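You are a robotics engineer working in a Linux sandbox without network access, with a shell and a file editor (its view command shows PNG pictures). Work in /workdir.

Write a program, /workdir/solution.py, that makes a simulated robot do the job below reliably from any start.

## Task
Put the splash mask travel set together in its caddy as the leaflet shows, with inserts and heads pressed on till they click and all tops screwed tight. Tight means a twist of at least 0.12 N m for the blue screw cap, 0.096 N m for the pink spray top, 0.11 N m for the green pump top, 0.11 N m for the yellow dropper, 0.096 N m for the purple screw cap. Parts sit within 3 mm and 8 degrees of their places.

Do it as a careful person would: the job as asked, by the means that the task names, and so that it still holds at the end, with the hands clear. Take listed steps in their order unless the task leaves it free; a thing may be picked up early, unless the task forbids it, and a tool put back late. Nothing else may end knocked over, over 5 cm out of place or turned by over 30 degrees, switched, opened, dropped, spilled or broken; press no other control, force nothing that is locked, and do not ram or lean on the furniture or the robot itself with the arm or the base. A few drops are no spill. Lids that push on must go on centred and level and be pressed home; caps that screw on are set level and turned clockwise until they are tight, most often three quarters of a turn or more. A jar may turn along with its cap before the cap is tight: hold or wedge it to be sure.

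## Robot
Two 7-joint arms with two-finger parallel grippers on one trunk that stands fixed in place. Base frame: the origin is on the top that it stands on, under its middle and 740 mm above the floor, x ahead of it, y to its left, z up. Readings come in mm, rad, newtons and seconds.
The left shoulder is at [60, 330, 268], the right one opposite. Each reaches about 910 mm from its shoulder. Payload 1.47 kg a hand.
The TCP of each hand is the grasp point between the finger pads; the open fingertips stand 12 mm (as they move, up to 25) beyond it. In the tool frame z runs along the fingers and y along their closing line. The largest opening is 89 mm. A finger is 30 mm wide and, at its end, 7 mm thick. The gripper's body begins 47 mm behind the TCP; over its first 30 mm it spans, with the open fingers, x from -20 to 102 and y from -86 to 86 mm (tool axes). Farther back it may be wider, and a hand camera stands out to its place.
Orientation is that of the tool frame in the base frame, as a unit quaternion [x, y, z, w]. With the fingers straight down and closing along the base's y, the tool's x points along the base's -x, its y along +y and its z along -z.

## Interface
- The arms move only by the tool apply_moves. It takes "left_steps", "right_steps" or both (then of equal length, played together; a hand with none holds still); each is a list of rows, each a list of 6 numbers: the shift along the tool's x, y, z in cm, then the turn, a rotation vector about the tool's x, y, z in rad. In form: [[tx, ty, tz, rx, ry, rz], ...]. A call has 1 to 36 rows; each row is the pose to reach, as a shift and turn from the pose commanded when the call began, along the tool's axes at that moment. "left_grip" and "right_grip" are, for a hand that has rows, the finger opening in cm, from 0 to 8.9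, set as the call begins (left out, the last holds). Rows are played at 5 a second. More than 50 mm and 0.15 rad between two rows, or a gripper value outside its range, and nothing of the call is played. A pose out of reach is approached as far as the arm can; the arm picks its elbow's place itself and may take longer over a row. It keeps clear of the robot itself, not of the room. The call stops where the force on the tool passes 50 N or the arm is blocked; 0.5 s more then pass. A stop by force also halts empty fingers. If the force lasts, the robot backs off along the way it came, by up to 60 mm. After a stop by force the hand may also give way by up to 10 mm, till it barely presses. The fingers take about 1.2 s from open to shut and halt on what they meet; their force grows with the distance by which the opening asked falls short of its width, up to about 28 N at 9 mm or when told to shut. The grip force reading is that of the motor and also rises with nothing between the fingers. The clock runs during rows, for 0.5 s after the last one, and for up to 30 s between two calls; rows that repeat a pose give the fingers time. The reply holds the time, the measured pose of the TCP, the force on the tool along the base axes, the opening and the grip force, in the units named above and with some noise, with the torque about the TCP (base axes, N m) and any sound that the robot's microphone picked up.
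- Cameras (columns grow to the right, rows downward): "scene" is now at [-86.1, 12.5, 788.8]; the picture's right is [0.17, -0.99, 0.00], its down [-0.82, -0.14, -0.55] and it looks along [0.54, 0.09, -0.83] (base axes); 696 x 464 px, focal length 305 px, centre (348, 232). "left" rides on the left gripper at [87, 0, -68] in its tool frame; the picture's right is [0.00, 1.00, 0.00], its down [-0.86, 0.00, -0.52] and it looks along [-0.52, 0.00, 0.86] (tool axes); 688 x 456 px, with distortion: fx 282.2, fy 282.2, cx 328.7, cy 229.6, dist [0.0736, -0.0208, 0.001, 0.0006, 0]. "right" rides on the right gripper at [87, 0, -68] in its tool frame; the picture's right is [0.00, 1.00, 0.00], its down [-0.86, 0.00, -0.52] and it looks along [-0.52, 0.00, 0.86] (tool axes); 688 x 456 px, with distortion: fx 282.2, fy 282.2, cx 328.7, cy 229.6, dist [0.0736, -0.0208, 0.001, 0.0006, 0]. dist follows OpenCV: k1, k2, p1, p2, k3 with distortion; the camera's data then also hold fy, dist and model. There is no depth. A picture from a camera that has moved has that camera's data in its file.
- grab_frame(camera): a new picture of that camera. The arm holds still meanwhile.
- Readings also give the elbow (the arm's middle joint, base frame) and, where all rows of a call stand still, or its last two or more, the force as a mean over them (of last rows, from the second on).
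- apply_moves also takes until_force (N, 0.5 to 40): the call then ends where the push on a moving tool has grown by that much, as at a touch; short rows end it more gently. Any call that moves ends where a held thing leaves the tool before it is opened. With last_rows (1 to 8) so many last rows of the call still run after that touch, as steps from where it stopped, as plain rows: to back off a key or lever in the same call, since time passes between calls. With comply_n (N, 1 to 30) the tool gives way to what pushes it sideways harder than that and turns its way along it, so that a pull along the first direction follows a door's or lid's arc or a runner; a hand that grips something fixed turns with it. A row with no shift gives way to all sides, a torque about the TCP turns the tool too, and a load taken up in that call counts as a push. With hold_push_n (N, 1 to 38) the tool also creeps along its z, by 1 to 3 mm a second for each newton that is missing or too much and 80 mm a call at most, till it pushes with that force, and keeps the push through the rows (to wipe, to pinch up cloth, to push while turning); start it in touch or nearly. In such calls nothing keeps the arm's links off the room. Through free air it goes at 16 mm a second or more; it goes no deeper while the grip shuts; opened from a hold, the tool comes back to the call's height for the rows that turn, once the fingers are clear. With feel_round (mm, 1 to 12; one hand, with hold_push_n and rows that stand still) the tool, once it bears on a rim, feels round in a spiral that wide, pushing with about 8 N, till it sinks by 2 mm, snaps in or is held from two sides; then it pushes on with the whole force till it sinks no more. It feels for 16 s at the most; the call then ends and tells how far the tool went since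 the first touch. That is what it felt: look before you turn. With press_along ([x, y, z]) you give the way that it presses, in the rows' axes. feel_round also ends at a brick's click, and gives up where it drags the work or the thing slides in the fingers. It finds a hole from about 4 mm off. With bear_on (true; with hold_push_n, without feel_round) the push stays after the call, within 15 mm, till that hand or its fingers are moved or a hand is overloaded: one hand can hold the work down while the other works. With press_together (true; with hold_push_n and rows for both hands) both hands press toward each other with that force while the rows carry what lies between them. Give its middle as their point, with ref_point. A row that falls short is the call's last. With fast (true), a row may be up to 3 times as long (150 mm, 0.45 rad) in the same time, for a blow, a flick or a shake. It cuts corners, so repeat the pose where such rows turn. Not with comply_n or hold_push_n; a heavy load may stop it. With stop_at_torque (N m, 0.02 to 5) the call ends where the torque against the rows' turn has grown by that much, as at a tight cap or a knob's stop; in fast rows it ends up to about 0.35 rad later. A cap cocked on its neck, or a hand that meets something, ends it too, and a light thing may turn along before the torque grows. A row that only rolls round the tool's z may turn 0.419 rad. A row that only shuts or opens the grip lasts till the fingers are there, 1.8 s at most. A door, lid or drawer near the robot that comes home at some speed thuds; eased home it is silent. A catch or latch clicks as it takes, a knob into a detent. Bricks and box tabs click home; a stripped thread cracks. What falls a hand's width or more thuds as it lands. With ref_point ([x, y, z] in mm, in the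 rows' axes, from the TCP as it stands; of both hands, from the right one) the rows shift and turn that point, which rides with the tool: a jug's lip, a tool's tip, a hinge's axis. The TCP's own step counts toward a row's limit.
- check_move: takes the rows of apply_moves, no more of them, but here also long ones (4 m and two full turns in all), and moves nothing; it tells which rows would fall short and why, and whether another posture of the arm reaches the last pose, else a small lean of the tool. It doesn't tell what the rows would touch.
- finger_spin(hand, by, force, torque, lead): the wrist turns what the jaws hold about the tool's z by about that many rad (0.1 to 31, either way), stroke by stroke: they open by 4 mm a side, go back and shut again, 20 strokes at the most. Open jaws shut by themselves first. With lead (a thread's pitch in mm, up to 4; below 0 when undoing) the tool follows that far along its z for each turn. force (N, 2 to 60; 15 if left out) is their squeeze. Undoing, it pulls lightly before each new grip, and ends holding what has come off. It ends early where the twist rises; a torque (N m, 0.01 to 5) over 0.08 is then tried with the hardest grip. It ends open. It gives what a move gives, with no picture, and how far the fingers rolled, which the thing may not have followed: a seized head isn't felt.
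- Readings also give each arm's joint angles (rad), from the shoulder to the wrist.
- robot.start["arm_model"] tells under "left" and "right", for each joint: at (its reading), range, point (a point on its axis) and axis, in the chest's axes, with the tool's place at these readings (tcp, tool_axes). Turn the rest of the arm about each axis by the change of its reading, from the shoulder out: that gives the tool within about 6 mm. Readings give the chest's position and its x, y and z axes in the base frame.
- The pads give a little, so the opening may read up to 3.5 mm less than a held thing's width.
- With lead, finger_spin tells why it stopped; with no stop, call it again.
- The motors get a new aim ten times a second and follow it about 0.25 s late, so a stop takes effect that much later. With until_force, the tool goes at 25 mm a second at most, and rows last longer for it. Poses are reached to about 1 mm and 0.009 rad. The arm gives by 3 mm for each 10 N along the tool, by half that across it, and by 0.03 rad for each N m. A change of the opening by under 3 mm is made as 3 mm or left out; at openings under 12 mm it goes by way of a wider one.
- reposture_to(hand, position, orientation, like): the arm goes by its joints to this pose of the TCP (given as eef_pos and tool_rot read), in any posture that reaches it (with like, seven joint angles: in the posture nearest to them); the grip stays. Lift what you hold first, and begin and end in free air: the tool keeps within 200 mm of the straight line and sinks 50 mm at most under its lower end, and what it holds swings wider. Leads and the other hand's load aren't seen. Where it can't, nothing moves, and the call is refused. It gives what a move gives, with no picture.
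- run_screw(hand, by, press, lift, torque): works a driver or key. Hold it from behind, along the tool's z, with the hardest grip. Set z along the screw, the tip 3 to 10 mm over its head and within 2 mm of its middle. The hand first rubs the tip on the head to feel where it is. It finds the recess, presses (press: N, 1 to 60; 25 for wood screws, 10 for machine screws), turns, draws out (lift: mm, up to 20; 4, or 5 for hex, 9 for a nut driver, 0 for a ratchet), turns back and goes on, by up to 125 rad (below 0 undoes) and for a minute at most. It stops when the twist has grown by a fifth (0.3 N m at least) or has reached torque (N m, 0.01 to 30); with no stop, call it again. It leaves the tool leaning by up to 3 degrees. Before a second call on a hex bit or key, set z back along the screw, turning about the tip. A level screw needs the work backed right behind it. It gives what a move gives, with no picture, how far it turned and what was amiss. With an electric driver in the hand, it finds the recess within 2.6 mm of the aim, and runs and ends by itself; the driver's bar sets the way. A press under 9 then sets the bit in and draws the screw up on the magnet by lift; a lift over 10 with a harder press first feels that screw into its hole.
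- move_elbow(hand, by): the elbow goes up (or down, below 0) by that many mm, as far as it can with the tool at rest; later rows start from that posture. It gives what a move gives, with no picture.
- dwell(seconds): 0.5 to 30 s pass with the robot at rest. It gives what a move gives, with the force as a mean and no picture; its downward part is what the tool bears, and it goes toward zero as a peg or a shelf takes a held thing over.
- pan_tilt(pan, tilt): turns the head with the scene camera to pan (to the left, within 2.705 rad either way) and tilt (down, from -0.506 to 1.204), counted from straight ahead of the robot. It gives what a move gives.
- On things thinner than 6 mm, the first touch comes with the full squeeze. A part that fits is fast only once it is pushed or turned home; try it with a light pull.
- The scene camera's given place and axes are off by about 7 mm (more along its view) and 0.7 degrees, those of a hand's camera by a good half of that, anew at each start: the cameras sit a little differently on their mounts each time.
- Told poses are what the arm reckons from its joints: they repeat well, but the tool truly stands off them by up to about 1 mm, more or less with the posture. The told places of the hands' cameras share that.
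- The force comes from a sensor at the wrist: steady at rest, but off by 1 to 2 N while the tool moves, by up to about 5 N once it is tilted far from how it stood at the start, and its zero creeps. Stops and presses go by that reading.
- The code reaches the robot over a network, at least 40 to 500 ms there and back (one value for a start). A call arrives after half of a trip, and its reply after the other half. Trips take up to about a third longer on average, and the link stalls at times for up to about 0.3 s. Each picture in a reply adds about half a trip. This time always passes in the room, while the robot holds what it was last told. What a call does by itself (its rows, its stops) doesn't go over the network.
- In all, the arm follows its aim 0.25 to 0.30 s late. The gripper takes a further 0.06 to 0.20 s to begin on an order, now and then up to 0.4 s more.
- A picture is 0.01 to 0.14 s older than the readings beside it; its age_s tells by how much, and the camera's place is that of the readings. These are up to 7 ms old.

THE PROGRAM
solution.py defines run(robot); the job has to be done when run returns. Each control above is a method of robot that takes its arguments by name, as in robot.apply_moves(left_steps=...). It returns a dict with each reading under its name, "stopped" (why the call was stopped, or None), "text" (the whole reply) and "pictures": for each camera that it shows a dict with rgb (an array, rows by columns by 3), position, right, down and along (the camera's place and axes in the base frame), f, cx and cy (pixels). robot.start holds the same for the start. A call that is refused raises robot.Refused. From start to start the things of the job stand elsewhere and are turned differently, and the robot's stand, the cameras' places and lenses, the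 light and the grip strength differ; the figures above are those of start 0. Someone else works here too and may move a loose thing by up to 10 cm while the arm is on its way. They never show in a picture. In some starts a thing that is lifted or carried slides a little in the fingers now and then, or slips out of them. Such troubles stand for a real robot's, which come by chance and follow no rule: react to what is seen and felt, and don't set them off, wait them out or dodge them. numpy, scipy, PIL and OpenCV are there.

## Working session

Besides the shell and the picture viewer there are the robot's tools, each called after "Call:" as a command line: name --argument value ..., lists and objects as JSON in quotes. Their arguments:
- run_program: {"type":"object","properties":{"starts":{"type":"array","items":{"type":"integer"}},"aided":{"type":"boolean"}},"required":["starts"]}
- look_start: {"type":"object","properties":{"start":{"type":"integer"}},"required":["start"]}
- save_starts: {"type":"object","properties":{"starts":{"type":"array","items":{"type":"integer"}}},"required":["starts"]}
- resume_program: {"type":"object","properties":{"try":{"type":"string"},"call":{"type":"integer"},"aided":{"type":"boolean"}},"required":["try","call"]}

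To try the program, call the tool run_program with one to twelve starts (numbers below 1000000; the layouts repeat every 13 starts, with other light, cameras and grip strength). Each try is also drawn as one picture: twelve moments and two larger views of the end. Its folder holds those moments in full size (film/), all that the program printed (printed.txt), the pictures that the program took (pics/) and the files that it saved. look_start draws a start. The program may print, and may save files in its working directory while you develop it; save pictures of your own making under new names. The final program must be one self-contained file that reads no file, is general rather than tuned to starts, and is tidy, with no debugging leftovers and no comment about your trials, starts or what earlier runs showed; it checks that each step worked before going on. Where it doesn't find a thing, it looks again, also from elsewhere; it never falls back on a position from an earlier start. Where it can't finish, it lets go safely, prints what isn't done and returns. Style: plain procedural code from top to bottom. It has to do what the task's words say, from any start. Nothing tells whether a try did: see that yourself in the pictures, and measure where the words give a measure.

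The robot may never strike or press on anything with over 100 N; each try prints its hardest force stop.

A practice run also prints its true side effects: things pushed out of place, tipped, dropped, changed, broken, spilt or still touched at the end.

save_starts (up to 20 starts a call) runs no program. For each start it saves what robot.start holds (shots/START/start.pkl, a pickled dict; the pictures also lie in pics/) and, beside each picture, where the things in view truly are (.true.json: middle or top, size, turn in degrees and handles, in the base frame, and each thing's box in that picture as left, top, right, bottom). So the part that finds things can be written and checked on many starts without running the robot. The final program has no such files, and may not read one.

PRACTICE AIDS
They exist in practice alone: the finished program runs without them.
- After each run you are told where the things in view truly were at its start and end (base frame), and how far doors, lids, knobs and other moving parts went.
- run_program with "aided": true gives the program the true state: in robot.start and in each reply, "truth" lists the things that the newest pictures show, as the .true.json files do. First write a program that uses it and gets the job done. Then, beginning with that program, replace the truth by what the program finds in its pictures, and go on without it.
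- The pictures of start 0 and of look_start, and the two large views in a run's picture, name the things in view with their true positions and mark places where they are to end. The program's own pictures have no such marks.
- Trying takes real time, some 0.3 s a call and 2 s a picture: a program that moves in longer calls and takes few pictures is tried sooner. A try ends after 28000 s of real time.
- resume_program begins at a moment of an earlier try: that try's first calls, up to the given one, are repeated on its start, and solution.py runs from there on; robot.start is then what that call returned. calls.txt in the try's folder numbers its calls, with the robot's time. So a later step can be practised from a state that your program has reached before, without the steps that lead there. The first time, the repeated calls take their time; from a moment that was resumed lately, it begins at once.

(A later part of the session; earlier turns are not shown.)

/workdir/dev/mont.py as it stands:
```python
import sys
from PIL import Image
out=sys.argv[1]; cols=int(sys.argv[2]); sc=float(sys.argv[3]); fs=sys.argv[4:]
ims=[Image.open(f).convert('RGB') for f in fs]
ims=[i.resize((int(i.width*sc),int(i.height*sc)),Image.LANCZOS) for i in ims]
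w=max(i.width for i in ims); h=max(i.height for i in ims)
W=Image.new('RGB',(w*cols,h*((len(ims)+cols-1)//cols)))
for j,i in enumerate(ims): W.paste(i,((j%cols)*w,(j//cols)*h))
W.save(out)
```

Call:
run_program --starts '[1,2,3,4,5,7]' --aided true

```text
start 1: the program ran to its end; ended at 145 s after 98 calls; force stops 0; side effects: none; picture: runs/010_start1/film.png
truly, at the start (base frame, mm): blue travel bottle middle [503.0, -250.0, 54.0], turned 90.0 degrees; pink travel bottle middle [383.0, -380.0, 51.0], turned 90.0 degrees; green travel bottle middle [503.0, -320.0, 51.0], turned 90.0 degrees; yellow travel bottle middle [383.0, -240.0, 41.0], turned 90.0 degrees; purple travel bottle middle [383.0, -310.0, 41.0], turned 90.0 degrees; small funnel middle [341.0, 282.0, 69.0], turned 90.0 degrees; cream spatula middle [407.0, 282.0, 84.0], turned 90.0 degrees; blue flow reducer middle [405.0, 122.0, 64.0], turned 90.0 degrees; yellow dropper wiper middle [405.0, 174.0, 64.0], turned 90.0 degrees; purple ball insert middle [405.0, 226.0, 67.0], turned 90.0 degrees; blue screw cap middle [508.0, 110.0, 22.0], turned 90.0 degrees; pink spray top middle [341.0, 122.0, 60.0], turned 90.0 degrees; green pump top middle [341.0, 174.0, 58.0], turned 90.0 degrees; yellow dropper middle [341.0, 226.0, 73.0], turned 90.0 degrees; purple screw cap middle [508.0, 170.0, 25.0], turned 90.0 degrees; pink spray hood middle [508.0, 230.0, 21.0], turned 90.0 degrees
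truly, at the end (base frame, mm): blue travel bottle middle [412.0, -134.0, 62.0], turned 90.0 degrees; pink travel bottle middle [412.0, -73.0, 59.0], turned 90.0 degrees; green travel bottle middle [411.0, -10.0, 59.0], turned 90.0 degrees; yellow travel bottle middle [474.0, -135.0, 49.0], turned 90.0 degrees; purple travel bottle middle [473.0, -74.0, 49.0], turned 90.0 degrees; small funnel middle [341.0, 282.0, 69.0], turned 90.0 degrees; cream spatula middle [407.0, 282.0, 84.0], turned 90.0 degrees; blue flow reducer middle [405.0, 122.0, 64.0], turned 90.0 degrees; yellow dropper wiper middle [405.0, 174.0, 64.0], turned 90.0 degrees; purple ball insert middle [405.0, 226.0, 67.0], turned 90.0 degrees; blue screw cap middle [508.0, 110.0, 22.0], turned 90.0 degrees; pink spray top middle [341.0, 122.0, 60.0], turned 90.0 degrees; green pump top middle [341.0, 174.0, 58.0], turned 90.0 degrees; yellow dropper middle [341.0, 226.0, 73.0], turned 90.0 degrees; purple screw cap middle [508.0, 170.0, 25.0], turned 90.0 degrees; pink spray hood middle [508.0, 230.0, 21.0], turned 90.0 degrees
39 [466.9, -52.0, 169.5] [0.651, 0.349, 0.117, 1.765, -0.047, 1.033, -2.011] [175.1, 235.0, 526.0] 
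repost 27.8 46 [449.8, 200.4, 200.1] [0.838, -0.187, -0.494, 2.3, -0.106, 1.007, 0.407] [73.0, 353.1, 565.0] 
repost 37.2 63 [417.6, -60.0, 169.9] [0.916, -0.003, -0.269, 2.222, -0.005, 0.922, 0.653] [101.1, -299.0, 561.1] 
repost 40.6 70 [442.8, -34.3, 139.7] [0.579, 0.155, 0.082, 2.122, -0.023, 0.867, 2.243] [139.0, -273.0, 549.1] 
repost 45.7 79 [442.7, -85.4, 139.2] [0.77, 0.065, -0.204, 2.239, 0.017, 0.836, -1.012] [118.1, -288.8, 557.1] 
repost 48.5 85 [466.7, -68.8, 169.9] [0.691, 0.108, -0.124, 2.087, 0.017, 0.946, -2.239] [128.2, -282.0, 553.9] 
repost 52.8 92 [449.9, -299.7, 199.7] [0.792, -0.298, -0.672, 2.367, -0.218, 1.019, 0.255] [49.8, -387.1, 559.9] 
HELD 37 59.4 green travel bottle [-0.44  0.01 31.9 ] tilt 1 yaw 90.0 at [ 503. -320.   51.] op 33.8
down 69.7 137 r [412.2, -11.2, 90.5] F [-1.3, -1.8, 5.3] T [-0.05, 0.1, 0.04] op 33.8 gf 27.9 
HELD 50 80.1 pink travel bottle [ 0.13 -0.16 31.5 ] tilt 0 yaw 90.0 at [ 383. -380.   51.] op 33.8
down 89.4 183 r [412.8, -72.6, 110.7] F [0.1, -0.8, 0.0] T [-0.06, 0.01, 0.03] op 33.8 gf 28.4 ["stopped in row 5 (right hand): the force on the tool changed by as much as was asked; the commanded pose now lies on the row's line, as far along as t"]
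MOVED 57 90.8 pink travel bottle [412.0, -72.0, 80.0] -> [412. -73.  59.] yaw 90.0 tilt 0 L [400.8, 249.8, 250.3] R [411.8, -72.1, 111.2]
HELD 63 98.8 blue travel bottle [ 0.4  -0.14 34.2 ] tilt 0 yaw 90.0 at [ 503. -250.   54.] op 33.8
down 106.4 224 r [411.8, -134.7, 96.5] F [-1.4, -1.4, 6.1] T [-0.05, 0.18, 0.02] op 33.8 gf 27.6 
HELD 76 115.9 purple travel bottle [-0.6   0.07 21.6 ] tilt 0 yaw 90.0 at [ 383. -310.   41.] op 33.8
down 125.0 271 r [474.9, -73.3, 90.4] F [0.5, -0.5, 0.7] T [-0.04, 0.01, -0.01] op 33.8 gf 27.9 ["stopped in row 6 (right hand): the force on the tool changed by as much as was asked; the commanded pose now lies on the row's line, as far along as t"]
MOVED 83 126.2 purple travel bottle [474.0, -73.0, 69.0] -> [473. -74.  49.] yaw 90.0 tilt 0 L [400.8, 249.7, 250.3] R [473.9, -71.8, 90.3]
HELD 89 134.2 yellow travel bottle [ 0.03 -0.23 21.8 ] tilt 0 yaw 90.0 at [ 383. -240.   41.] op 33.8
down 142.1 310 r [474.2, -135.1, 70.7] F [0.1, 0.2, 0.7] T [-0.01, -0.01, 0.02] op 33.8 gf 28.1 ["stopped in row 9 (right hand): the force on the tool changed by as much as was asked; the commanded pose now lies on the row's line, as far along as t"]

start 2: the program ran to its end; ended at 143 s after 98 calls; force stops 0; side effects: none; picture: runs/010_start2/film.png
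truly, at the start (base frame, mm): blue travel bottle middle [503.0, -150.0, 54.0], turned 90.0 degrees; pink travel bottle middle [383.0, -280.0, 51.0], turned 90.0 degrees; green travel bottle middle [503.0, -220.0, 51.0], turned 90.0 degrees; yellow travel bottle middle [383.0, -140.0, 41.0], turned 90.0 degrees; purple travel bottle middle [383.0, -210.0, 41.0], turned 90.0 degrees; small funnel middle [341.0, 382.0, 69.0], turned 90.0 degrees; cream spatula middle [407.0, 382.0, 84.0], turned 90.0 degrees; blue flow reducer middle [405.0, 222.0, 64.0], turned 90.0 degrees; yellow dropper wiper middle [405.0, 274.0, 64.0], turned 90.0 degrees; purple ball insert middle [405.0, 326.0, 67.0], turned 90.0 degrees; blue screw cap middle [508.0, 210.0, 22.0], turned 90.0 degrees; pink spray top middle [341.0, 222.0, 60.0], turned 90.0 degrees; green pump top middle [341.0, 274.0, 58.0], turned 90.0 degrees; yellow dropper middle [341.0, 326.0, 73.0], turned 90.0 degrees; purple screw cap middle [508.0, 270.0, 25.0], turned 90.0 degrees; pink spray hood middle [508.0, 330.0, 21.0], turned 90.0 degrees
truly, at the end (base frame, mm): blue travel bottle middle [412.0, -35.0, 62.0], turned 90.0 degrees; pink travel bottle middle [411.0, 27.0, 59.0], turned 90.0 degrees; green travel bottle middle [411.0, 90.0, 59.0], turned 90.0 degrees; yellow travel bottle middle [475.0, -35.0, 49.0], turned 90.0 degrees; purple travel bottle middle [473.0, 28.0, 49.0], turned 90.0 degrees; small funnel middle [341.0, 382.0, 69.0], turned 90.0 degrees; cream spatula middle [407.0, 382.0, 84.0], turned 90.0 degrees; blue flow reducer middle [405.0, 222.0, 64.0], turned 90.0 degrees; yellow dropper wiper middle [405.0, 274.0, 64.0], turned 90.0 degrees; purple ball insert middle [405.0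, 326.0, 67.0], turned 90.0 degrees; blue screw cap middle [508.0, 210.0, 22.0], turned 90.0 degrees; pink spray top middle [341.0, 222.0, 60.0], turned 90.0 degrees; green pump top middle [341.0, 274.0, 58.0], turned 90.0 degrees; yellow dropper middle [341.0, 326.0, 73.0], turned 90.0 degrees; purple screw cap middle [508.0, 270.0, 25.0], turned 90.0 degrees; pink spray hood middle [508.0, 330.0, 21.0], turned 90.0 degrees

repost 25.8 51 [450.0, 300.3, 200.2] [0.798, -0.293, -0.679, 2.358, -0.213, 1.028, 0.25] [51.9, 386.1, 560.1] 
repost 35.2 70 [418.7, 39.0, 170.0] [0.888, 0.209, -0.094, 1.955, 0.023, 0.981, 0.785] [135.1, -246.1, 544.1] 
repost 39.1 76 [442.9, 64.7, 139.7] [0.909, 0.358, -0.12, 1.841, 0.051, 0.948, 2.337] [158.0, -213.8, 523.8] 
repost 43.9 83 [442.9, 14.6, 140.3] [0.764, 0.246, -0.035, 1.995, 0.014, 0.899, -0.848] [150.1, -247.0, 539.2] 
repost 46.6 88 [466.6, 31.6, 170.3] [0.611, 0.3, 0.129, 1.831, -0.045, 1.012, -2.032] [168.2, -246.0, 532.9] 
repost 50.6 95 [450.1, -200.2, 200.1] [0.836, -0.185, -0.494, 2.299, -0.106, 1.007, 0.408] [73.0, -352.9, 564.9] 
HELD 37 57.5 green travel bottle [-0.06 -0.81 31.01] tilt 1 yaw 90.0 at [ 503. -218.   51.] op 34.0
down 68.3 141 r [412.2, 88.3, 90.2] F [1.2, -1.7, 4.6] T [-0.22, -0.09, 0.01] op 34.0 gf 27.3 
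HELD 50 78.4 pink travel bottle [-0.35 -0.76 31.4 ] tilt 1 yaw 90.0 at [ 383. -279.   51.] op 34.0
down 89.3 194 r [412.4, 27.7, 90.3] F [0.0, -0.4, 1.4] T [0.0, 0.0, 0.01] op 34.0 gf 27.6 ["stopped in row 9 (right hand): the force on the tool changed by as much as was asked; the commanded pose now lies on the row's line, as far along as t"]
HELD 63 97.7 blue travel bottle [ 0.13 -0.27 34.4 ] tilt 0 yaw 90.0 at [ 503. -150.   54.] op 34.0
HELD 66 101.2 blue travel bottle [-0.12 -0.75 36.9 ] tilt 0 yaw 90.0 at [412. -34. 157.] op 34.0
down 105.4 233 r [412.2, -35.1, 99.0] F [-0.2, -0.1, 1.3] T [-0.01, -0.02, 0.0] op 34.0 gf 27.8 ["stopped in row 9 (right hand): the force on the tool changed by as much as was asked; the commanded pose now lies on the row's line, as far along as t"]
HELD 76 114.2 purple travel bottle [-0.47 -0.   22.1 ] tilt 0 yaw 90.0 at [ 383. -210.   41.] op 34.0
down 122.5 274 r [474.3, 26.8, 71.3] F [-0.3, -1.1, 1.4] T [-0.04, 0.03, -0.02] op 34.0 gf 28.0 ["stopped in row 9 (right hand): the force on the tool changed by as much as was asked; the commanded pose now lies on the row's line, as far along as t"]
HELD 89 131.3 yellow travel bottle [ 0.8  -0.87 20.99] tilt 1 yaw 90.0 at [ 383. -139.   41.] op 34.0
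down 139.7 311 r [474.5, -34.8, 90.8] F [-0.5, -0.6, 0.6] T [0.01, 0.0, -0.01] op 34.0 gf 28.4 ["stopped in row 6 (right hand): the force on the tool changed by as much as was asked; the commanded pose now lies on the row's line, as far along as t"]
MOVED 96 141.0 yellow travel bottle [475.0, -34.0, 70.0] -> [475. -35.  49.] yaw 90.0 tilt 0 L [400.2, 350.0, 250.7] R [474.5, -34.8, 90.8]

start 3: the program ran to its end; ended at 120 s after 98 calls; force stops 0; side effects: none; picture: runs/010_start3/film.png
truly, at the start (base frame, mm): blue travel bottle middle [503.0, -150.0, 54.0], turned 90.0 degrees; pink travel bottle middle [383.0, -280.0, 51.0], turned 90.0 degrees; green travel bottle middle [503.0, -220.0, 51.0], turned 90.0 degrees; yellow travel bottle middle [383.0, -140.0, 41.0], turned 90.0 degrees; purple travel bottle middle [383.0, -210.0, 41.0], turned 90.0 degrees; small funnel middle [341.0, 382.0, 69.0], turned 90.0 degrees; cream spatula middle [407.0, 382.0, 84.0], turned 90.0 degrees; blue flow reducer middle [405.0, 222.0, 64.0], turned 90.0 degrees; yellow dropper wiper middle [405.0, 274.0, 64.0], turned 90.0 degrees; purple ball insert middle [405.0, 326.0, 67.0], turned 90.0 degrees; blue screw cap middle [508.0, 210.0, 22.0], turned 90.0 degrees; pink spray top middle [341.0, 222.0, 60.0], turned 90.0 degrees; green pump top middle [341.0, 274.0, 58.0], turned 90.0 degrees; yellow dropper middle [341.0, 326.0, 73.0], turned 90.0 degrees; purple screw cap middle [508.0, 270.0, 25.0], turned 90.0 degrees; pink spray hood middle [508.0, 330.0, 21.0], turned 90.0 degrees
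truly, at the end (base frame, mm): blue travel bottle middle [412.0, -35.0, 62.0], turned 90.0 degrees; pink travel bottle middle [412.0, 28.0, 59.0], turned 90.0 degrees; green travel bottle middle [413.0, 89.0, 59.0], turned 90.0 degrees; yellow travel bottle middle [474.0, -36.0, 49.0], turned 90.0 degrees; purple travel bottle middle [475.0, 26.0, 49.0], turned 90.0 degrees; small funnel middle [341.0, 382.0, 69.0], turned 90.0 degrees; cream spatula middle [407.0, 382.0, 84.0], turned 90.0 degrees; blue flow reducer middle [405.0, 222.0, 64.0], turned 90.0 degrees; yellow dropper wiper middle [405.0, 274.0, 64.0], turned 90.0 degrees; purple ball insert middle [405.0, 326.0, 67.0], turned 90.0 degrees; blue screw cap middle [508.0, 210.0, 22.0], turned 90.0 degrees; pink spray top middle [341.0, 222.0, 60.0], turned 90.0 degrees; green pump top middle [341.0, 274.0, 58.0], turned 90.0 degrees; yellow dropper middle [341.0, 326.0, 73.0], turned 90.0 degrees; purple screw cap middle [508.0, 270.0, 25.0], turned 90.0 degrees; pink spray hood middle [508.0, 330.0, 21.0], turned 90.0 degrees
st 8.1 10 [455.1, -220.2, 259.7] [0.859, -0.257, -0.536, 2.178, -0.14, 1.189, 0.391] [60.0, -371.0, 562.9] 
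repost 9.7 18 [417.6, 39.6, 169.7] [0.796, 0.04, -0.112, 2.169, -0.003, 0.934, 0.684] [108.8, 288.0, 559.1] 
repost 12.3 22 [442.9, 15.1, 139.5] [0.846, 0.194, -0.166, 2.072, 0.045, 0.881, 2.229] [137.9, 255.0, 545.9] 
repost 16.7 30 [443.1, 64.9, 140.2] [0.646, 0.101, -0.04, 2.19, 0.005, 0.853, -0.972] [126.0, 282.9, 554.2] 
repost 18.9 35 [466.1, 48.7, 170.1] [0.557, 0.141, 0.051, 2.044, -0.009, 0.956, -2.178] [137.9, 278.0, 551.0] 
repost 22.5 42 [450.0, 299.8, 200.2] [0.789, -0.298, -0.67, 2.363, -0.215, 1.021, 0.255] [50.0, 385.9, 560.1] 
repost 28.9 58 [417.4, 40.0, 169.7] [0.873, 0.211, -0.073, 1.953, 0.016, 0.984, 0.792] [134.9, -245.9, 543.9] 
repost 31.5 63 [442.9, 65.3, 140.1] [0.894, 0.358, -0.103, 1.84, 0.047, 0.949, 2.337] [159.1, -215.0, 524.0] 
repost 35.9 70 [442.9, 14.8, 140.0] [0.733, 0.246, 0.002, 1.997, -0.002, 0.895, -0.836] [150.8, -248.0, 539.2] 
repost 38.1 75 [466.6, 31.3, 170.4] [0.637, 0.298, 0.099, 1.833, -0.033, 1.011, -2.047] [165.9, -245.1, 532.9] 
repost 41.7 82 [450.0, -200.3, 200.2] [0.838, -0.188, -0.496, 2.304, -0.105, 1.004, 0.41] [72.1, -354.2, 564.0] 
HELD 37 46.5 green travel bottle [-0.36  0.66 31.2 ] tilt 1 yaw 90.0 at [ 503. -221.   51.] op 33.9
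down 53.5 110 r [412.7, 89.3, 90.1] F [-0.7, -0.5, 4.0] T [-0.14, 0.0, 0.0] op 33.9 gf 28.0 
HELD 50 63.1 pink travel bottle [-0.42 -0.1  31.1 ] tilt 0 yaw 90.0 at [ 383. -280.   51.] op 33.9
down 71.0 151 r [411.6, 28.2, 90.2] F [-1.0, -1.2, 4.5] T [-0.12, 0.06, 0.0] op 33.9 gf 28.2 
HELD 63 79.6 blue travel bottle [ 0.67  0.9  33.9 ] tilt 0 yaw 90.0 at [ 503. -150.   54.] op 33.9
down 86.2 193 r [411.8, -35.1, 95.9] F [-0.1, 0.3, 0.8] T [0.03, -0.01, 0.01] op 33.9 gf 27.4 ["stopped in row 9 (right hand): the force on the tool changed by as much as was asked; the commanded pose now lies on the row's line, as far along as t"]
HELD 76 94.0 purple travel bottle [-0.16  0.08 20.7 ] tilt 0 yaw 90.0 at [ 383. -210.   41.] op 33.9
down 100.6 231 r [474.2, 26.8, 69.9] F [-1.0, -0.3, 4.9] T [-0.12, 0.11, -0.01] op 33.9 gf 27.8 
HELD 89 110.3 yellow travel bottle [-0.77  0.2  21.41] tilt 0 yaw 90.0 at [ 383. -141.   41.] op 33.9
down 117.4 269 r [474.9, -35.0, 70.6] F [-0.2, 0.1, 0.5] T [0.01, -0.01, 0.01] op 33.9 gf 27.8 ["stopped in row 9 (right hand): the force on the tool changed by as much as was asked; the commanded pose now lies on the row's line, as far along as t"]

start 4: the program ran to its end; ended at 130 s after 98 calls; force stops 0; side effects: none; picture: runs/010_start4/film.png
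truly, at the start (base frame, mm): blue travel bottle middle [503.0, -150.0, 54.0], turned 90.0 degrees; pink travel bottle middle [383.0, -280.0, 51.0], turned 90.0 degrees; green travel bottle middle [503.0, -220.0, 51.0], turned 90.0 degrees; yellow travel bottle middle [383.0, -140.0, 41.0], turned 90.0 degrees; purple travel bottle middle [383.0, -210.0, 41.0], turned 90.0 degrees; small funnel middle [341.0, 382.0, 69.0], turned 90.0 degrees; cream spatula middle [407.0, 382.0, 84.0], turned 90.0 degrees; blue flow reducer middle [405.0, 222.0, 64.0], turned 90.0 degrees; yellow dropper wiper middle [405.0, 274.0, 64.0], turned 90.0 degrees; purple ball insert middle [405.0, 326.0, 67.0], turned 90.0 degrees; blue screw cap middle [508.0, 210.0, 22.0], turned 90.0 degrees; pink spray top middle [341.0, 222.0, 60.0], turned 90.0 degrees; green pump top middle [341.0, 274.0, 58.0], turned 90.0 degrees; yellow dropper middle [341.0, 326.0, 73.0], turned 90.0 degrees; purple screw cap middle [508.0, 270.0, 25.0], turned 90.0 degrees; pink spray hood middle [508.0, 330.0, 21.0], turned 90.0 degrees
truly, at the end (base frame, mm): blue travel bottle middle [412.0, -34.0, 62.0], turned 90.0 degrees; pink travel bottle middle [412.0, 27.0, 59.0], turned 90.0 degrees; green travel bottle middle [412.0, 89.0, 59.0], turned 90.0 degrees; yellow travel bottle middle [474.0, -34.0, 49.0], turned 90.0 degrees; purple travel bottle middle [473.0, 27.0, 49.0], turned 90.0 degrees; small funnel middle [341.0, 382.0, 69.0], turned 90.0 degrees; cream spatula middle [407.0, 382.0, 84.0], turned 90.0 degrees; blue flow reducer middle [405.0, 222.0, 64.0], turned 90.0 degrees; yellow dropper wiper middle [405.0, 274.0, 64.0], turned 90.0 degrees; purple ball insert middle [405.0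, 326.0, 67.0], turned 90.0 degrees; blue screw cap middle [508.0, 210.0, 22.0], turned 90.0 degrees; pink spray top middle [341.0, 222.0, 60.0], turned 90.0 degrees; green pump top middle [341.0, 274.0, 58.0], turned 90.0 degrees; yellow dropper middle [341.0, 326.0, 73.0], turned 90.0 degrees; purple screw cap middle [508.0, 270.0, 25.0], turned 90.0 degrees; pink spray hood middle [508.0, 330.0, 21.0], turned 90.0 degrees
repost 4.3 5 [454.9, 219.8, 259.6] [0.813, -0.251, -0.494, 2.18, -0.129, 1.185, 0.386] [58.9, 367.2, 562.9] 
repost 8.6 11 [454.7, -220.4, 260.1] [0.843, -0.257, -0.52, 2.178, -0.138, 1.19, 0.389] [58.8, -370.2, 562.9] 
repost 11.2 20 [418.0, 40.5, 169.7] [0.778, 0.037, -0.098, 2.175, 0.002, 0.929, 0.677] [107.9, 290.0, 559.1] 
repost 14.8 25 [442.7, 14.5, 140.3] [0.831, 0.194, -0.148, 2.07, 0.037, 0.883, 2.229] [138.1, 256.0, 546.1] 
repost 19.3 32 [442.9, 65.6, 140.6] [0.845, 0.098, -0.244, 2.196, 0.033, 0.846, -0.99] [122.0, 279.1, 555.0] 
repost 21.6 37 [466.2, 48.4, 170.5] [0.744, 0.143, -0.141, 2.042, 0.023, 0.956, -2.199] [134.0, 273.1, 551.0] 
repost 25.3 43 [450.0, 300.0, 200.4] [0.789, -0.298, -0.672, 2.363, -0.213, 1.023, 0.25] [50.0, 386.0, 560.0] 
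repost 33.3 59 [418.0, 38.8, 170.0] [0.894, 0.204, -0.098, 1.962, 0.021, 0.976, 0.787] [133.0, -247.1, 544.0] 
repost 36.8 65 [442.9, 65.2, 140.1] [0.902, 0.36, -0.112, 1.838, 0.047, 0.951, 2.339] [158.9, -215.0, 523.8] 
repost 41.3 72 [442.8, 15.1, 140.0] [0.74, 0.248, -0.007, 1.993, 0.003, 0.899, -0.838] [150.9, -247.2, 538.8] 
repost 43.6 78 [466.6, 31.4, 170.3] [0.646, 0.298, 0.089, 1.833, -0.031, 1.011, -2.044] [166.0, -244.1, 533.0] 
repost 47.3 85 [449.6, -200.0, 200.0] [0.833, -0.187, -0.489, 2.3, -0.106, 1.007, 0.407] [71.9, -353.0, 565.0] 
HELD 37 52.2 green travel bottle [-0.3  -0.01 31.6 ] tilt 1 yaw 90.0 at [ 503. -219.   51.] op 34.3
down 59.8 121 r [412.5, 89.3, 90.6] F [-1.2, -1.2, 5.6] T [0.02, 0.06, 0.02] op 34.0 gf 25.3 
HELD 50 70.0 pink travel bottle [-0.38  0.34 31.2 ] tilt 0 yaw 90.0 at [ 383. -280.   51.] op 34.0
down 78.1 165 r [412.2, 26.5, 90.1] F [-1.2, -1.1, 5.9] T [-0.06, 0.06, 0.01] op 34.0 gf 25.6 
HELD 63 87.3 blue travel bottle [-0.06 -0.17 34.6 ] tilt 0 yaw 90.0 at [ 503. -150.   54.] op 34.0
down 93.7 203 r [412.3, -34.5, 96.5] F [-0.8, -1.0, 5.3] T [-0.01, 0.09, 0.02] op 34.0 gf 26.1 
HELD 76 101.8 purple travel bottle [-1.02 -0.7  21.4 ] tilt 0 yaw 90.0 at [ 383. -210.   41.] op 34.0
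down 109.7 246 r [474.8, 26.8, 70.1] F [-0.8, -0.7, 4.7] T [-0.01, 0.09, 0.01] op 34.0 gf 25.7 
HELD 89 118.7 yellow travel bottle [-0.26  0.06 21.  ] tilt 0 yaw 90.0 at [ 383. -140.   41.] op 34.0
down 127.2 287 r [474.0, -34.4, 70.1] F [-0.1, -0.3, 0.4] T [0.05, -0.04, 0.0] op 34.0 gf 25.6 ["stopped in row 9 (right hand): the force on the tool changed by as much as was asked; the commanded pose now lies on the row's line, as far along as t"]

start 5: the program ran to its end; ended at 126 s after 98 calls; force stops 0; side effects: none; picture: runs/010_start5/film.png
truly, at the start (base frame, mm): blue travel bottle middle [503.0, -150.0, 54.0], turned 90.0 degrees; pink travel bottle middle [383.0, -280.0, 51.0], turned 90.0 degrees; green travel bottle middle [503.0, -220.0, 51.0], turned 90.0 degrees; yellow travel bottle middle [383.0, -140.0, 41.0], turned 90.0 degrees; purple travel bottle middle [383.0, -210.0, 41.0], turned 90.0 degrees; small funnel middle [341.0, 382.0, 69.0], turned 90.0 degrees; cream spatula middle [407.0, 382.0, 84.0], turned 90.0 degrees; blue flow reducer middle [405.0, 222.0, 64.0], turned 90.0 degrees; yellow dropper wiper middle [405.0, 274.0, 64.0], turned 90.0 degrees; purple ball insert middle [405.0, 326.0, 67.0], turned 90.0 degrees; blue screw cap middle [508.0, 210.0, 22.0], turned 90.0 degrees; pink spray top middle [341.0, 222.0, 60.0], turned 90.0 degrees; green pump top middle [341.0, 274.0, 58.0], turned 90.0 degrees; yellow dropper middle [341.0, 326.0, 73.0], turned 90.0 degrees; purple screw cap middle [508.0, 270.0, 25.0], turned 90.0 degrees; pink spray hood middle [508.0, 330.0, 21.0], turned 90.0 degrees
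truly, at the end (base frame, mm): blue travel bottle middle [413.0, -35.0, 62.0], turned 90.0 degrees; pink travel bottle middle [412.0, 28.0, 59.0], turned 90.0 degrees; green travel bottle middle [412.0, 88.0, 59.0], turned 90.0 degrees; yellow travel bottle middle [475.0, -34.0, 49.0], turned 90.0 degrees; purple travel bottle middle [475.0, 27.0, 49.0], turned 90.0 degrees; small funnel middle [341.0, 382.0, 69.0], turned 90.0 degrees; cream spatula middle [407.0, 382.0, 84.0], turned 90.0 degrees; blue flow reducer middle [405.0, 222.0, 64.0], turned 90.0 degrees; yellow dropper wiper middle [405.0, 274.0, 64.0], turned 90.0 degrees; purple ball insert middle [405.0, 326.0, 67.0], turned 90.0 degrees; blue screw cap middle [508.0, 210.0, 22.0], turned 90.0 degrees; pink spray top middle [341.0, 222.0, 60.0], turned 90.0 degrees; green pump top middle [341.0, 274.0, 58.0], turned 90.0 degrees; yellow dropper middle [341.0, 326.0, 73.0], turned 90.0 degrees; purple screw cap middle [508.0, 270.0, 25.0], turned 90.0 degrees; pink spray hood middle [508.0, 330.0, 21.0], turned 90.0 degrees
repost 4.4 6 [454.6, 220.0, 260.3] [0.801, -0.251, -0.482, 2.178, -0.127, 1.189, 0.379] [58.0, 367.0, 562.9] 
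repost 8.8 11 [454.7, -220.2, 259.8] [0.796, -0.25, -0.478, 2.18, -0.124, 1.187, 0.379] [58.0, -365.8, 562.9] 
repost 11.5 19 [417.9, 39.9, 169.9] [0.785, 0.038, -0.106, 2.171, 0.005, 0.932, 0.677] [109.1, 289.0, 559.0] 
repost 14.2 24 [443.1, 15.5, 140.6] [0.838, 0.19, -0.157, 2.073, 0.042, 0.88, 2.225] [136.9, 255.9, 545.9] 
repost 19.5 32 [443.2, 65.8, 139.8] [0.733, 0.096, -0.131, 2.197, 0.014, 0.845, -0.972] [124.0, 281.1, 555.3] 
repost 21.9 36 [466.8, 48.3, 169.4] [0.639, 0.147, -0.035, 2.039, 0.005, 0.96, -2.19] [136.9, 275.1, 549.9] 
repost 25.6 43 [449.9, 299.8, 199.7] [0.792, -0.297, -0.675, 2.363, -0.211, 1.023, 0.248] [51.0, 385.9, 560.0] 
repost 32.7 58 [417.5, 41.3, 169.0] [0.878, 0.213, -0.077, 1.951, 0.016, 0.983, 0.794] [135.0, -246.1, 542.9] 
repost 35.4 62 [442.7, 65.2, 140.3] [0.895, 0.358, -0.103, 1.838, 0.042, 0.949, 2.344] [159.0, -215.1, 524.1] 
repost 39.9 69 [443.3, 14.7, 140.2] [0.735, 0.248, -0.002, 1.995, 0.002, 0.899, -0.838] [150.9, -248.2, 539.0] 
repost 42.2 74 [466.8, 31.4, 170.5] [0.634, 0.298, 0.101, 1.833, -0.031, 1.011, -2.044] [166.1, -245.0, 533.0] 
repost 45.9 81 [450.1, -199.6, 199.7] [0.78, -0.18, -0.438, 2.3, -0.093, 1.005, 0.396] [71.9, -349.8, 565.1] 
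HELD 37 51.6 green travel bottle [-0.3 -0.1 31.8] tilt 1 yaw 90.0 at [ 503. -219.   51.] op 34.0
down 59.4 119 r [412.2, 88.9, 90.8] F [0.3, 0.1, 0.6] T [0.01, -0.02, 0.0] op 34.0 gf 27.3 ["stopped in row 9 (right hand): the force on the tool changed by as much as was asked; the commanded pose now lies on the row's line, as far along as t"]
HELD 50 68.6 pink travel bottle [-0.44 -0.16 31.6 ] tilt 0 yaw 90.0 at [ 383. -280.   51.] op 34.0
down 77.5 161 r [412.7, 27.7, 90.3] F [-1.2, -1.1, 6.8] T [-0.11, 0.16, 0.0] op 34.0 gf 28.1 
HELD 63 85.8 blue travel bottle [-0.23  0.33 34.3 ] tilt 0 yaw 90.0 at [ 503. -150.   54.] op 34.0
down 92.5 198 r [412.6, -34.9, 96.2] F [-1.0, -0.9, 4.5] T [-0.04, 0.08, 0.01] op 34.0 gf 27.8 
HELD 76 100.8 purple travel bottle [ 0.04  0.18 21.9 ] tilt 0 yaw 90.0 at [ 383. -210.   41.] op 34.0
down 107.9 237 r [474.5, 27.5, 70.9] F [-1.8, -1.4, 6.0] T [-0.12, 0.11, 0.03] op 34.0 gf 27.9 
HELD 89 116.5 yellow travel bottle [-0.66  0.06 22.  ] tilt 0 yaw 90.0 at [ 383. -140.   41.] op 34.0
down 123.3 276 r [475.3, -34.6, 70.7] F [-1.6, -0.9, 7.0] T [-0.09, 0.15, 0.0] op 34.0 gf 28.1

start 7: the program ran to its end; ended at 166 s after 98 calls; force stops 0; side effects: none; picture: runs/010_start7/film.png
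truly, at the start (base frame, mm): blue travel bottle middle [503.0, -250.0, 54.0], turned 90.0 degrees; pink travel bottle middle [383.0, -380.0, 51.0], turned 90.0 degrees; green travel bottle middle [503.0, -320.0, 51.0], turned 90.0 degrees; yellow travel bottle middle [383.0, -240.0, 41.0], turned 90.0 degrees; purple travel bottle middle [383.0, -310.0, 41.0], turned 90.0 degrees; small funnel middle [341.0, 282.0, 69.0], turned 90.0 degrees; cream spatula middle [407.0, 282.0, 84.0], turned 90.0 degrees; blue flow reducer middle [405.0, 122.0, 64.0], turned 90.0 degrees; yellow dropper wiper middle [405.0, 174.0, 64.0], turned 90.0 degrees; purple ball insert middle [405.0, 226.0, 67.0], turned 90.0 degrees; blue screw cap middle [508.0, 110.0, 22.0], turned 90.0 degrees; pink spray top middle [341.0, 122.0, 60.0], turned 90.0 degrees; green pump top middle [341.0, 174.0, 58.0], turned 90.0 degrees; yellow dropper middle [341.0, 226.0, 73.0], turned 90.0 degrees; purple screw cap middle [508.0, 170.0, 25.0], turned 90.0 degrees; pink spray hood middle [508.0, 230.0, 21.0], turned 90.0 degrees
truly, at the end (base frame, mm): blue travel bottle middle [411.0, -134.0, 62.0], turned 90.0 degrees; pink travel bottle middle [412.0, -72.0, 59.0], turned 90.0 degrees; green travel bottle middle [413.0, -10.0, 59.0], turned 90.0 degrees; yellow travel bottle middle [474.0, -135.0, 49.0], turned 89.0 degrees; purple travel bottle middle [474.0, -73.0, 49.0], turned 92.0 degrees; small funnel middle [341.0, 282.0, 69.0], turned 90.0 degrees; cream spatula middle [407.0, 282.0, 84.0], turned 90.0 degrees; blue flow reducer middle [405.0, 122.0, 64.0], turned 90.0 degrees; yellow dropper wiper middle [405.0, 174.0, 64.0], turned 90.0 degrees; purple ball insert middle [405.0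, 226.0, 67.0], turned 90.0 degrees; blue screw cap middle [508.0, 110.0, 22.0], turned 90.0 degrees; pink spray top middle [341.0, 122.0, 60.0], turned 90.0 degrees; green pump top middle [341.0, 174.0, 58.0], turned 90.0 degrees; yellow dropper middle [341.0, 226.0, 73.0], turned 90.0 degrees; purple screw cap middle [508.0, 170.0, 25.0], turned 90.0 degrees; pink spray hood middle [508.0, 230.0, 21.0], turned 90.0 degrees
0.185, -0.482, 2.304, -0.105, 1.002, 0.408] [72.1, 353.0, 565.1] 
repost 42.0 66 [418.5, -60.3, 170.0] [0.777, 0.0, -0.133, 2.217, 0.0, 0.925, 0.648] [102.0, -297.9, 561.0] 
repost 45.7 73 [443.3, -35.4, 140.3] [0.805, 0.155, -0.154, 2.121, 0.03, 0.869, 2.208] [132.9, -265.8, 550.0] 
repost 52.0 83 [442.7, -84.7, 140.2] [0.684, 0.063, -0.117, 2.238, 0.012, 0.84, -1.005] [118.0, -290.1, 556.9] 
repost 55.1 89 [466.5, -68.1, 169.9] [0.611, 0.11, -0.04, 2.084, 0.009, 0.948, -2.231] [130.0, -283.0, 553.9] 
repost 59.7 96 [450.2, -299.4, 200.0] [0.777, -0.29, -0.66, 2.36, -0.204, 1.025, 0.251] [51.0, -384.1, 561.1] 
HELD 37 67.3 green travel bottle [-0.04 -0.94 31.8 ] tilt 1 yaw 90.0 at [ 503. -319.   51.] op 34.0
down 78.9 141 r [413.2, -10.6, 90.7] F [-1.0, -2.4, 5.6] T [0.09, 0.15, 0.03] op 34.0 gf 28.6 
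HELD 50 90.9 pink travel bottle [-0.07 -0.59 31.7 ] tilt 1 yaw 90.0 at [ 383. -379.   51.] op 34.0
down 100.9 192 r [412.2, -72.9, 90.6] F [0.6, -0.6, 0.5] T [0.06, 0.08, 0.0] op 34.0 gf 28.2 ["stopped in row 9 (right hand): the force on the tool changed by as much as was asked; the commanded pose now lies on the row's line, as far along as t"]
HELD 63 112.8 blue travel bottle [-0.71 -0.63 35.  ] tilt 0 yaw 90.0 at [ 503. -250.   54.] op 34.0
down 121.8 242 r [412.7, -134.7, 97.1] F [0.6, -0.7, 1.4] T [0.05, 0.08, 0.02] op 34.0 gf 27.8 ["stopped in row 9 (right hand): the force on the tool changed by as much as was asked; the commanded pose now lies on the row's line, as far along as t"]
HELD 76 132.0 purple travel bottle [ 0.44 -0.14 21.6 ] tilt 0 yaw 90.0 at [ 383. -310.   41.] op 34.0
down 142.2 290 r [474.7, -73.0, 90.5] F [-0.3, -0.9, 0.6] T [0.02, 0.07, 0.03] op 34.0 gf 27.4 ["stopped in row 6 (right hand): the force on the tool changed by as much as was asked; the commanded pose now lies on the row's line, as far along as t"]
MOVED 83 143.5 purple travel bottle [475.0, -72.0, 69.0] -> [474. -73.  49.] yaw 92.0 tilt 0 L [400.5, 249.9, 250.6] R [473.9, -71.7, 90.7]
HELD 89 152.5 yellow travel bottle [ 0.68 -0.04 21.  ] tilt 0 yaw 90.0 at [ 383. -240.   41.] op 34.0
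down 162.0 333 r [474.7, -134.4, 91.0] F [-0.3, -0.7, 0.6] T [0.01, 0.06, 0.0] op 34.0 gf 28.2 ["stopped in row 6 (right hand): the force on the tool changed by as much as was asked; the commanded pose now lies on the row's line, as far along as t"]
MOVED 96 163.5 yellow travel bottle [475.0, -134.0, 70.0] -> [ 474. -135.   49.] yaw 89.0 tilt 0 L [400.4, 249.9, 250.6] R [474.0, -134.3, 90.9]
```

```bash
cd /workdir; for d in runs/01[0-5]*; do echo $d $(stat -c %y $d/solution.py | cut -c12-19) $(stat -c %y $d/film.png| cut -c12-19); grep -v '^repost' $d/printed.txt | sed -e 's/stopped in row/stop/; s/(right hand): the force on the tool changed.*/F/; s/travel bottle//' | cut -c1-200; done
```

```text
runs/010_start1 11:42:23 00:00:00
HELD 37 59.4 green  [-0.44  0.01 31.9 ] tilt 1 yaw 90.0 at [ 503. -320.   51.] op 33.8
down 69.7 137 r [412.2, -11.2, 90.5] F [-1.3, -1.8, 5.3] T [-0.05, 0.1, 0.04] op 33.8 gf 27.9 
HELD 50 80.1 pink  [ 0.13 -0.16 31.5 ] tilt 0 yaw 90.0 at [ 383. -380.   51.] op 33.8
down 89.4 183 r [412.8, -72.6, 110.7] F [0.1, -0.8, 0.0] T [-0.06, 0.01, 0.03] op 33.8 gf 28.4 ["stop 5 F
MOVED 57 90.8 pink  [412.0, -72.0, 80.0] -> [412. -73.  59.] yaw 90.0 tilt 0 L [400.8, 249.8, 250.3] R [411.8, -72.1, 111.2]
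HELD 63 98.8 blue  [ 0.4  -0.14 34.2 ] tilt 0 yaw 90.0 at [ 503. -250.   54.] op 33.8
down 106.4 224 r [411.8, -134.7, 96.5] F [-1.4, -1.4, 6.1] T [-0.05, 0.18, 0.02] op 33.8 gf 27.6 
HELD 76 115.9 purple  [-0.6   0.07 21.6 ] tilt 0 yaw 90.0 at [ 383. -310.   41.] op 33.8
down 125.0 271 r [474.9, -73.3, 90.4] F [0.5, -0.5, 0.7] T [-0.04, 0.01, -0.01] op 33.8 gf 27.9 ["stop 6 F
MOVED 83 126.2 purple  [474.0, -73.0, 69.0] -> [473. -74.  49.] yaw 90.0 tilt 0 L [400.8, 249.7, 250.3] R [473.9, -71.8, 90.3]
HELD 89 134.2 yellow  [ 0.03 -0.23 21.8 ] tilt 0 yaw 90.0 at [ 383. -240.   41.] op 33.8
down 142.1 310 r [474.2, -135.1, 70.7] F [0.1, 0.2, 0.7] T [-0.01, -0.01, 0.02] op 33.8 gf 28.1 ["stop 9 F
runs/010_start2 11:43:10 00:00:00
HELD 37 57.5 green  [-0.06 -0.81 31.01] tilt 1 yaw 90.0 at [ 503. -218.   51.] op 34.0
down 68.3 141 r [412.2, 88.3, 90.2] F [1.2, -1.7, 4.6] T [-0.22, -0.09, 0.01] op 34.0 gf 27.3 
HELD 50 78.4 pink  [-0.35 -0.76 31.4 ] tilt 1 yaw 90.0 at [ 383. -279.   51.] op 34.0
down 89.3 194 r [412.4, 27.7, 90.3] F [0.0, -0.4, 1.4] T [0.0, 0.0, 0.01] op 34.0 gf 27.6 ["stop 9 F
HELD 63 97.7 blue  [ 0.13 -0.27 34.4 ] tilt 0 yaw 90.0 at [ 503. -150.   54.] op 34.0
HELD 66 101.2 blue  [-0.12 -0.75 36.9 ] tilt 0 yaw 90.0 at [412. -34. 157.] op 34.0
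down 105.4 233 r [412.2, -35.1, 99.0] F [-0.2, -0.1, 1.3] T [-0.01, -0.02, 0.0] op 34.0 gf 27.8 ["stop 9 F
HELD 76 114.2 purple  [-0.47 -0.   22.1 ] tilt 0 yaw 90.0 at [ 383. -210.   41.] op 34.0
down 122.5 274 r [474.3, 26.8, 71.3] F [-0.3, -1.1, 1.4] T [-0.04, 0.03, -0.02] op 34.0 gf 28.0 ["stop 9 F
HELD 89 131.3 yellow  [ 0.8  -0.87 20.99] tilt 1 yaw 90.0 at [ 383. -139.   41.] op 34.0
down 139.7 311 r [474.5, -34.8, 90.8] F [-0.5, -0.6, 0.6] T [0.01, 0.0, -0.01] op 34.0 gf 28.4 ["stop 6 F
MOVED 96 141.0 yellow  [475.0, -34.0, 70.0] -> [475. -35.  49.] yaw 90.0 tilt 0 L [400.2, 350.0, 250.7] R [474.5, -34.8, 90.8]
runs/010_start3 11:43:00 00:00:00
HELD 37 46.5 green  [-0.36  0.66 31.2 ] tilt 1 yaw 90.0 at [ 503. -221.   51.] op 33.9
down 53.5 110 r [412.7, 89.3, 90.1] F [-0.7, -0.5, 4.0] T [-0.14, 0.0, 0.0] op 33.9 gf 28.0 
HELD 50 63.1 pink  [-0.42 -0.1  31.1 ] tilt 0 yaw 90.0 at [ 383. -280.   51.] op 33.9
down 71.0 151 r [411.6, 28.2, 90.2] F [-1.0, -1.2, 4.5] T [-0.12, 0.06, 0.0] op 33.9 gf 28.2 
HELD 63 79.6 blue  [ 0.67  0.9  33.9 ] tilt 0 yaw 90.0 at [ 503. -150.   54.] op 33.9
down 86.2 193 r [411.8, -35.1, 95.9] F [-0.1, 0.3, 0.8] T [0.03, -0.01, 0.01] op 33.9 gf 27.4 ["stop 9 F
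HELD 76 94.0 purple  [-0.16  0.08 20.7 ] tilt 0 yaw 90.0 at [ 383. -210.   41.] op 33.9
down 100.6 231 r [474.2, 26.8, 69.9] F [-1.0, -0.3, 4.9] T [-0.12, 0.11, -0.01] op 33.9 gf 27.8 
HELD 89 110.3 yellow  [-0.77  0.2  21.41] tilt 0 yaw 90.0 at [ 383. -141.   41.] op 33.9
down 117.4 269 r [474.9, -35.0, 70.6] F [-0.2, 0.1, 0.5] T [0.01, -0.01, 0.01] op 33.9 gf 27.8 ["stop 9 F
runs/010_start4 11:42:24 00:00:00
HELD 37 52.2 green  [-0.3  -0.01 31.6 ] tilt 1 yaw 90.0 at [ 503. -219.   51.] op 34.3
down 59.8 121 r [412.5, 89.3, 90.6] F [-1.2, -1.2, 5.6] T [0.02, 0.06, 0.02] op 34.0 gf 25.3 
HELD 50 70.0 pink  [-0.38  0.34 31.2 ] tilt 0 yaw 90.0 at [ 383. -280.   51.] op 34.0
down 78.1 165 r [412.2, 26.5, 90.1] F [-1.2, -1.1, 5.9] T [-0.06, 0.06, 0.01] op 34.0 gf 25.6 
HELD 63 87.3 blue  [-0.06 -0.17 34.6 ] tilt 0 yaw 90.0 at [ 503. -150.   54.] op 34.0
down 93.7 203 r [412.3, -34.5, 96.5] F [-0.8, -1.0, 5.3] T [-0.01, 0.09, 0.02] op 34.0 gf 26.1 
HELD 76 101.8 purple  [-1.02 -0.7  21.4 ] tilt 0 yaw 90.0 at [ 383. -210.   41.] op 34.0
down 109.7 246 r [474.8, 26.8, 70.1] F [-0.8, -0.7, 4.7] T [-0.01, 0.09, 0.01] op 34.0 gf 25.7 
HELD 89 118.7 yellow  [-0.26  0.06 21.  ] tilt 0 yaw 90.0 at [ 383. -140.   41.] op 34.0
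down 127.2 287 r [474.0, -34.4, 70.1] F [-0.1, -0.3, 0.4] T [0.05, -0.04, 0.0] op 34.0 gf 25.6 ["stop 9 F
runs/010_start5 11:42:13 00:00:00
HELD 37 51.6 green  [-0.3 -0.1 31.8] tilt 1 yaw 90.0 at [ 503. -219.   51.] op 34.0
down 59.4 119 r [412.2, 88.9, 90.8] F [0.3, 0.1, 0.6] T [0.01, -0.02, 0.0] op 34.0 gf 27.3 ["stop 9 F
HELD 50 68.6 pink  [-0.44 -0.16 31.6 ] tilt 0 yaw 90.0 at [ 383. -280.   51.] op 34.0
down 77.5 161 r [412.7, 27.7, 90.3] F [-1.2, -1.1, 6.8] T [-0.11, 0.16, 0.0] op 34.0 gf 28.1 
HELD 63 85.8 blue  [-0.23  0.33 34.3 ] tilt 0 yaw 90.0 at [ 503. -150.   54.] op 34.0
down 92.5 198 r [412.6, -34.9, 96.2] F [-1.0, -0.9, 4.5] T [-0.04, 0.08, 0.01] op 34.0 gf 27.8 
HELD 76 100.8 purple  [ 0.04  0.18 21.9 ] tilt 0 yaw 90.0 at [ 383. -210.   41.] op 34.0
down 107.9 237 r [474.5, 27.5, 70.9] F [-1.8, -1.4, 6.0] T [-0.12, 0.11, 0.03] op 34.0 gf 27.9 
HELD 89 116.5 yellow  [-0.66  0.06 22.  ] tilt 0 yaw 90.0 at [ 383. -140.   41.] op 34.0
down 123.3 276 r [475.3, -34.6, 70.7] F [-1.6, -0.9, 7.0] T [-0.09, 0.15, 0.0] op 34.0 gf 28.1 
runs/010_start7 11:42:23 00:00:00
HELD 37 67.3 green  [-0.04 -0.94 31.8 ] tilt 1 yaw 90.0 at [ 503. -319.   51.] op 34.0
down 78.9 141 r [413.2, -10.6, 90.7] F [-1.0, -2.4, 5.6] T [0.09, 0.15, 0.03] op 34.0 gf 28.6 
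HELD 50 90.9 pink  [-0.07 -0.59 31.7 ] tilt 1 yaw 90.0 at [ 383. -379.   51.] op 34.0
down 100.9 192 r [412.2, -72.9, 90.6] F [0.6, -0.6, 0.5] T [0.06, 0.08, 0.0] op 34.0 gf 28.2 ["stop 9 F
HELD 63 112.8 blue  [-0.71 -0.63 35.  ] tilt 0 yaw 90.0 at [ 503. -250.   54.] op 34.0
down 121.8 242 r [412.7, -134.7, 97.1] F [0.6, -0.7, 1.4] T [0.05, 0.08, 0.02] op 34.0 gf 27.8 ["stop 9 F
HELD 76 132.0 purple  [ 0.44 -0.14 21.6 ] tilt 0 yaw 90.0 at [ 383. -310.   41.] op 34.0
down 142.2 290 r [474.7, -73.0, 90.5] F [-0.3, -0.9, 0.6] T [0.02, 0.07, 0.03] op 34.0 gf 27.4 ["stop 6 F
MOVED 83 143.5 purple  [475.0, -72.0, 69.0] -> [474. -73.  49.] yaw 92.0 tilt 0 L [400.5, 249.9, 250.6] R [473.9, -71.7, 90.7]
HELD 89 152.5 yellow  [ 0.68 -0.04 21.  ] tilt 0 yaw 90.0 at [ 383. -240.   41.] op 34.0
down 162.0 333 r [474.7, -134.4, 91.0] F [-0.3, -0.7, 0.6] T [0.01, 0.06, 0.0] op 34.0 gf 28.2 ["stop 6 F
MOVED 96 163.5 yellow  [475.0, -134.0, 70.0] -> [ 474. -135.   49.] yaw 89.0 tilt 0 L [400.4, 249.9, 250.6] R [474.0, -134.3, 90.9]
```

```bash
cd /workdir
ls runs/010_start1/pics/*.png | xargs -n1 basename | tr '\n' ' '; F=""; for s in 1 2 3 4 5 7; do F="$F $(ls runs/010_start$s/pics/*_left.png | sed -n '2p;3p;7p')"; done; python3 dev/mont.py dev/a.png 3 0.62 $F
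```

```text
000_left.png 000_right.png 000_scene.png 004_left.png 005_right.png 006_scene.png 008_left.png 011_left.png 014_left.png 016_left.png 019_left.png 021_left.png 023_left.png 026_left.png 029_right.png 032_right.png 035_right.png 037_right.png 040_right.png 042_right.png 047_right.png 052_right.png 059_right.png 063_right.png 069_right.png 075_right.png 080_right.png 084_right.png 090_right.png 095_right.png 100_right.png 106_right.png 111_right.png 115_right.png 120_right.png 
```

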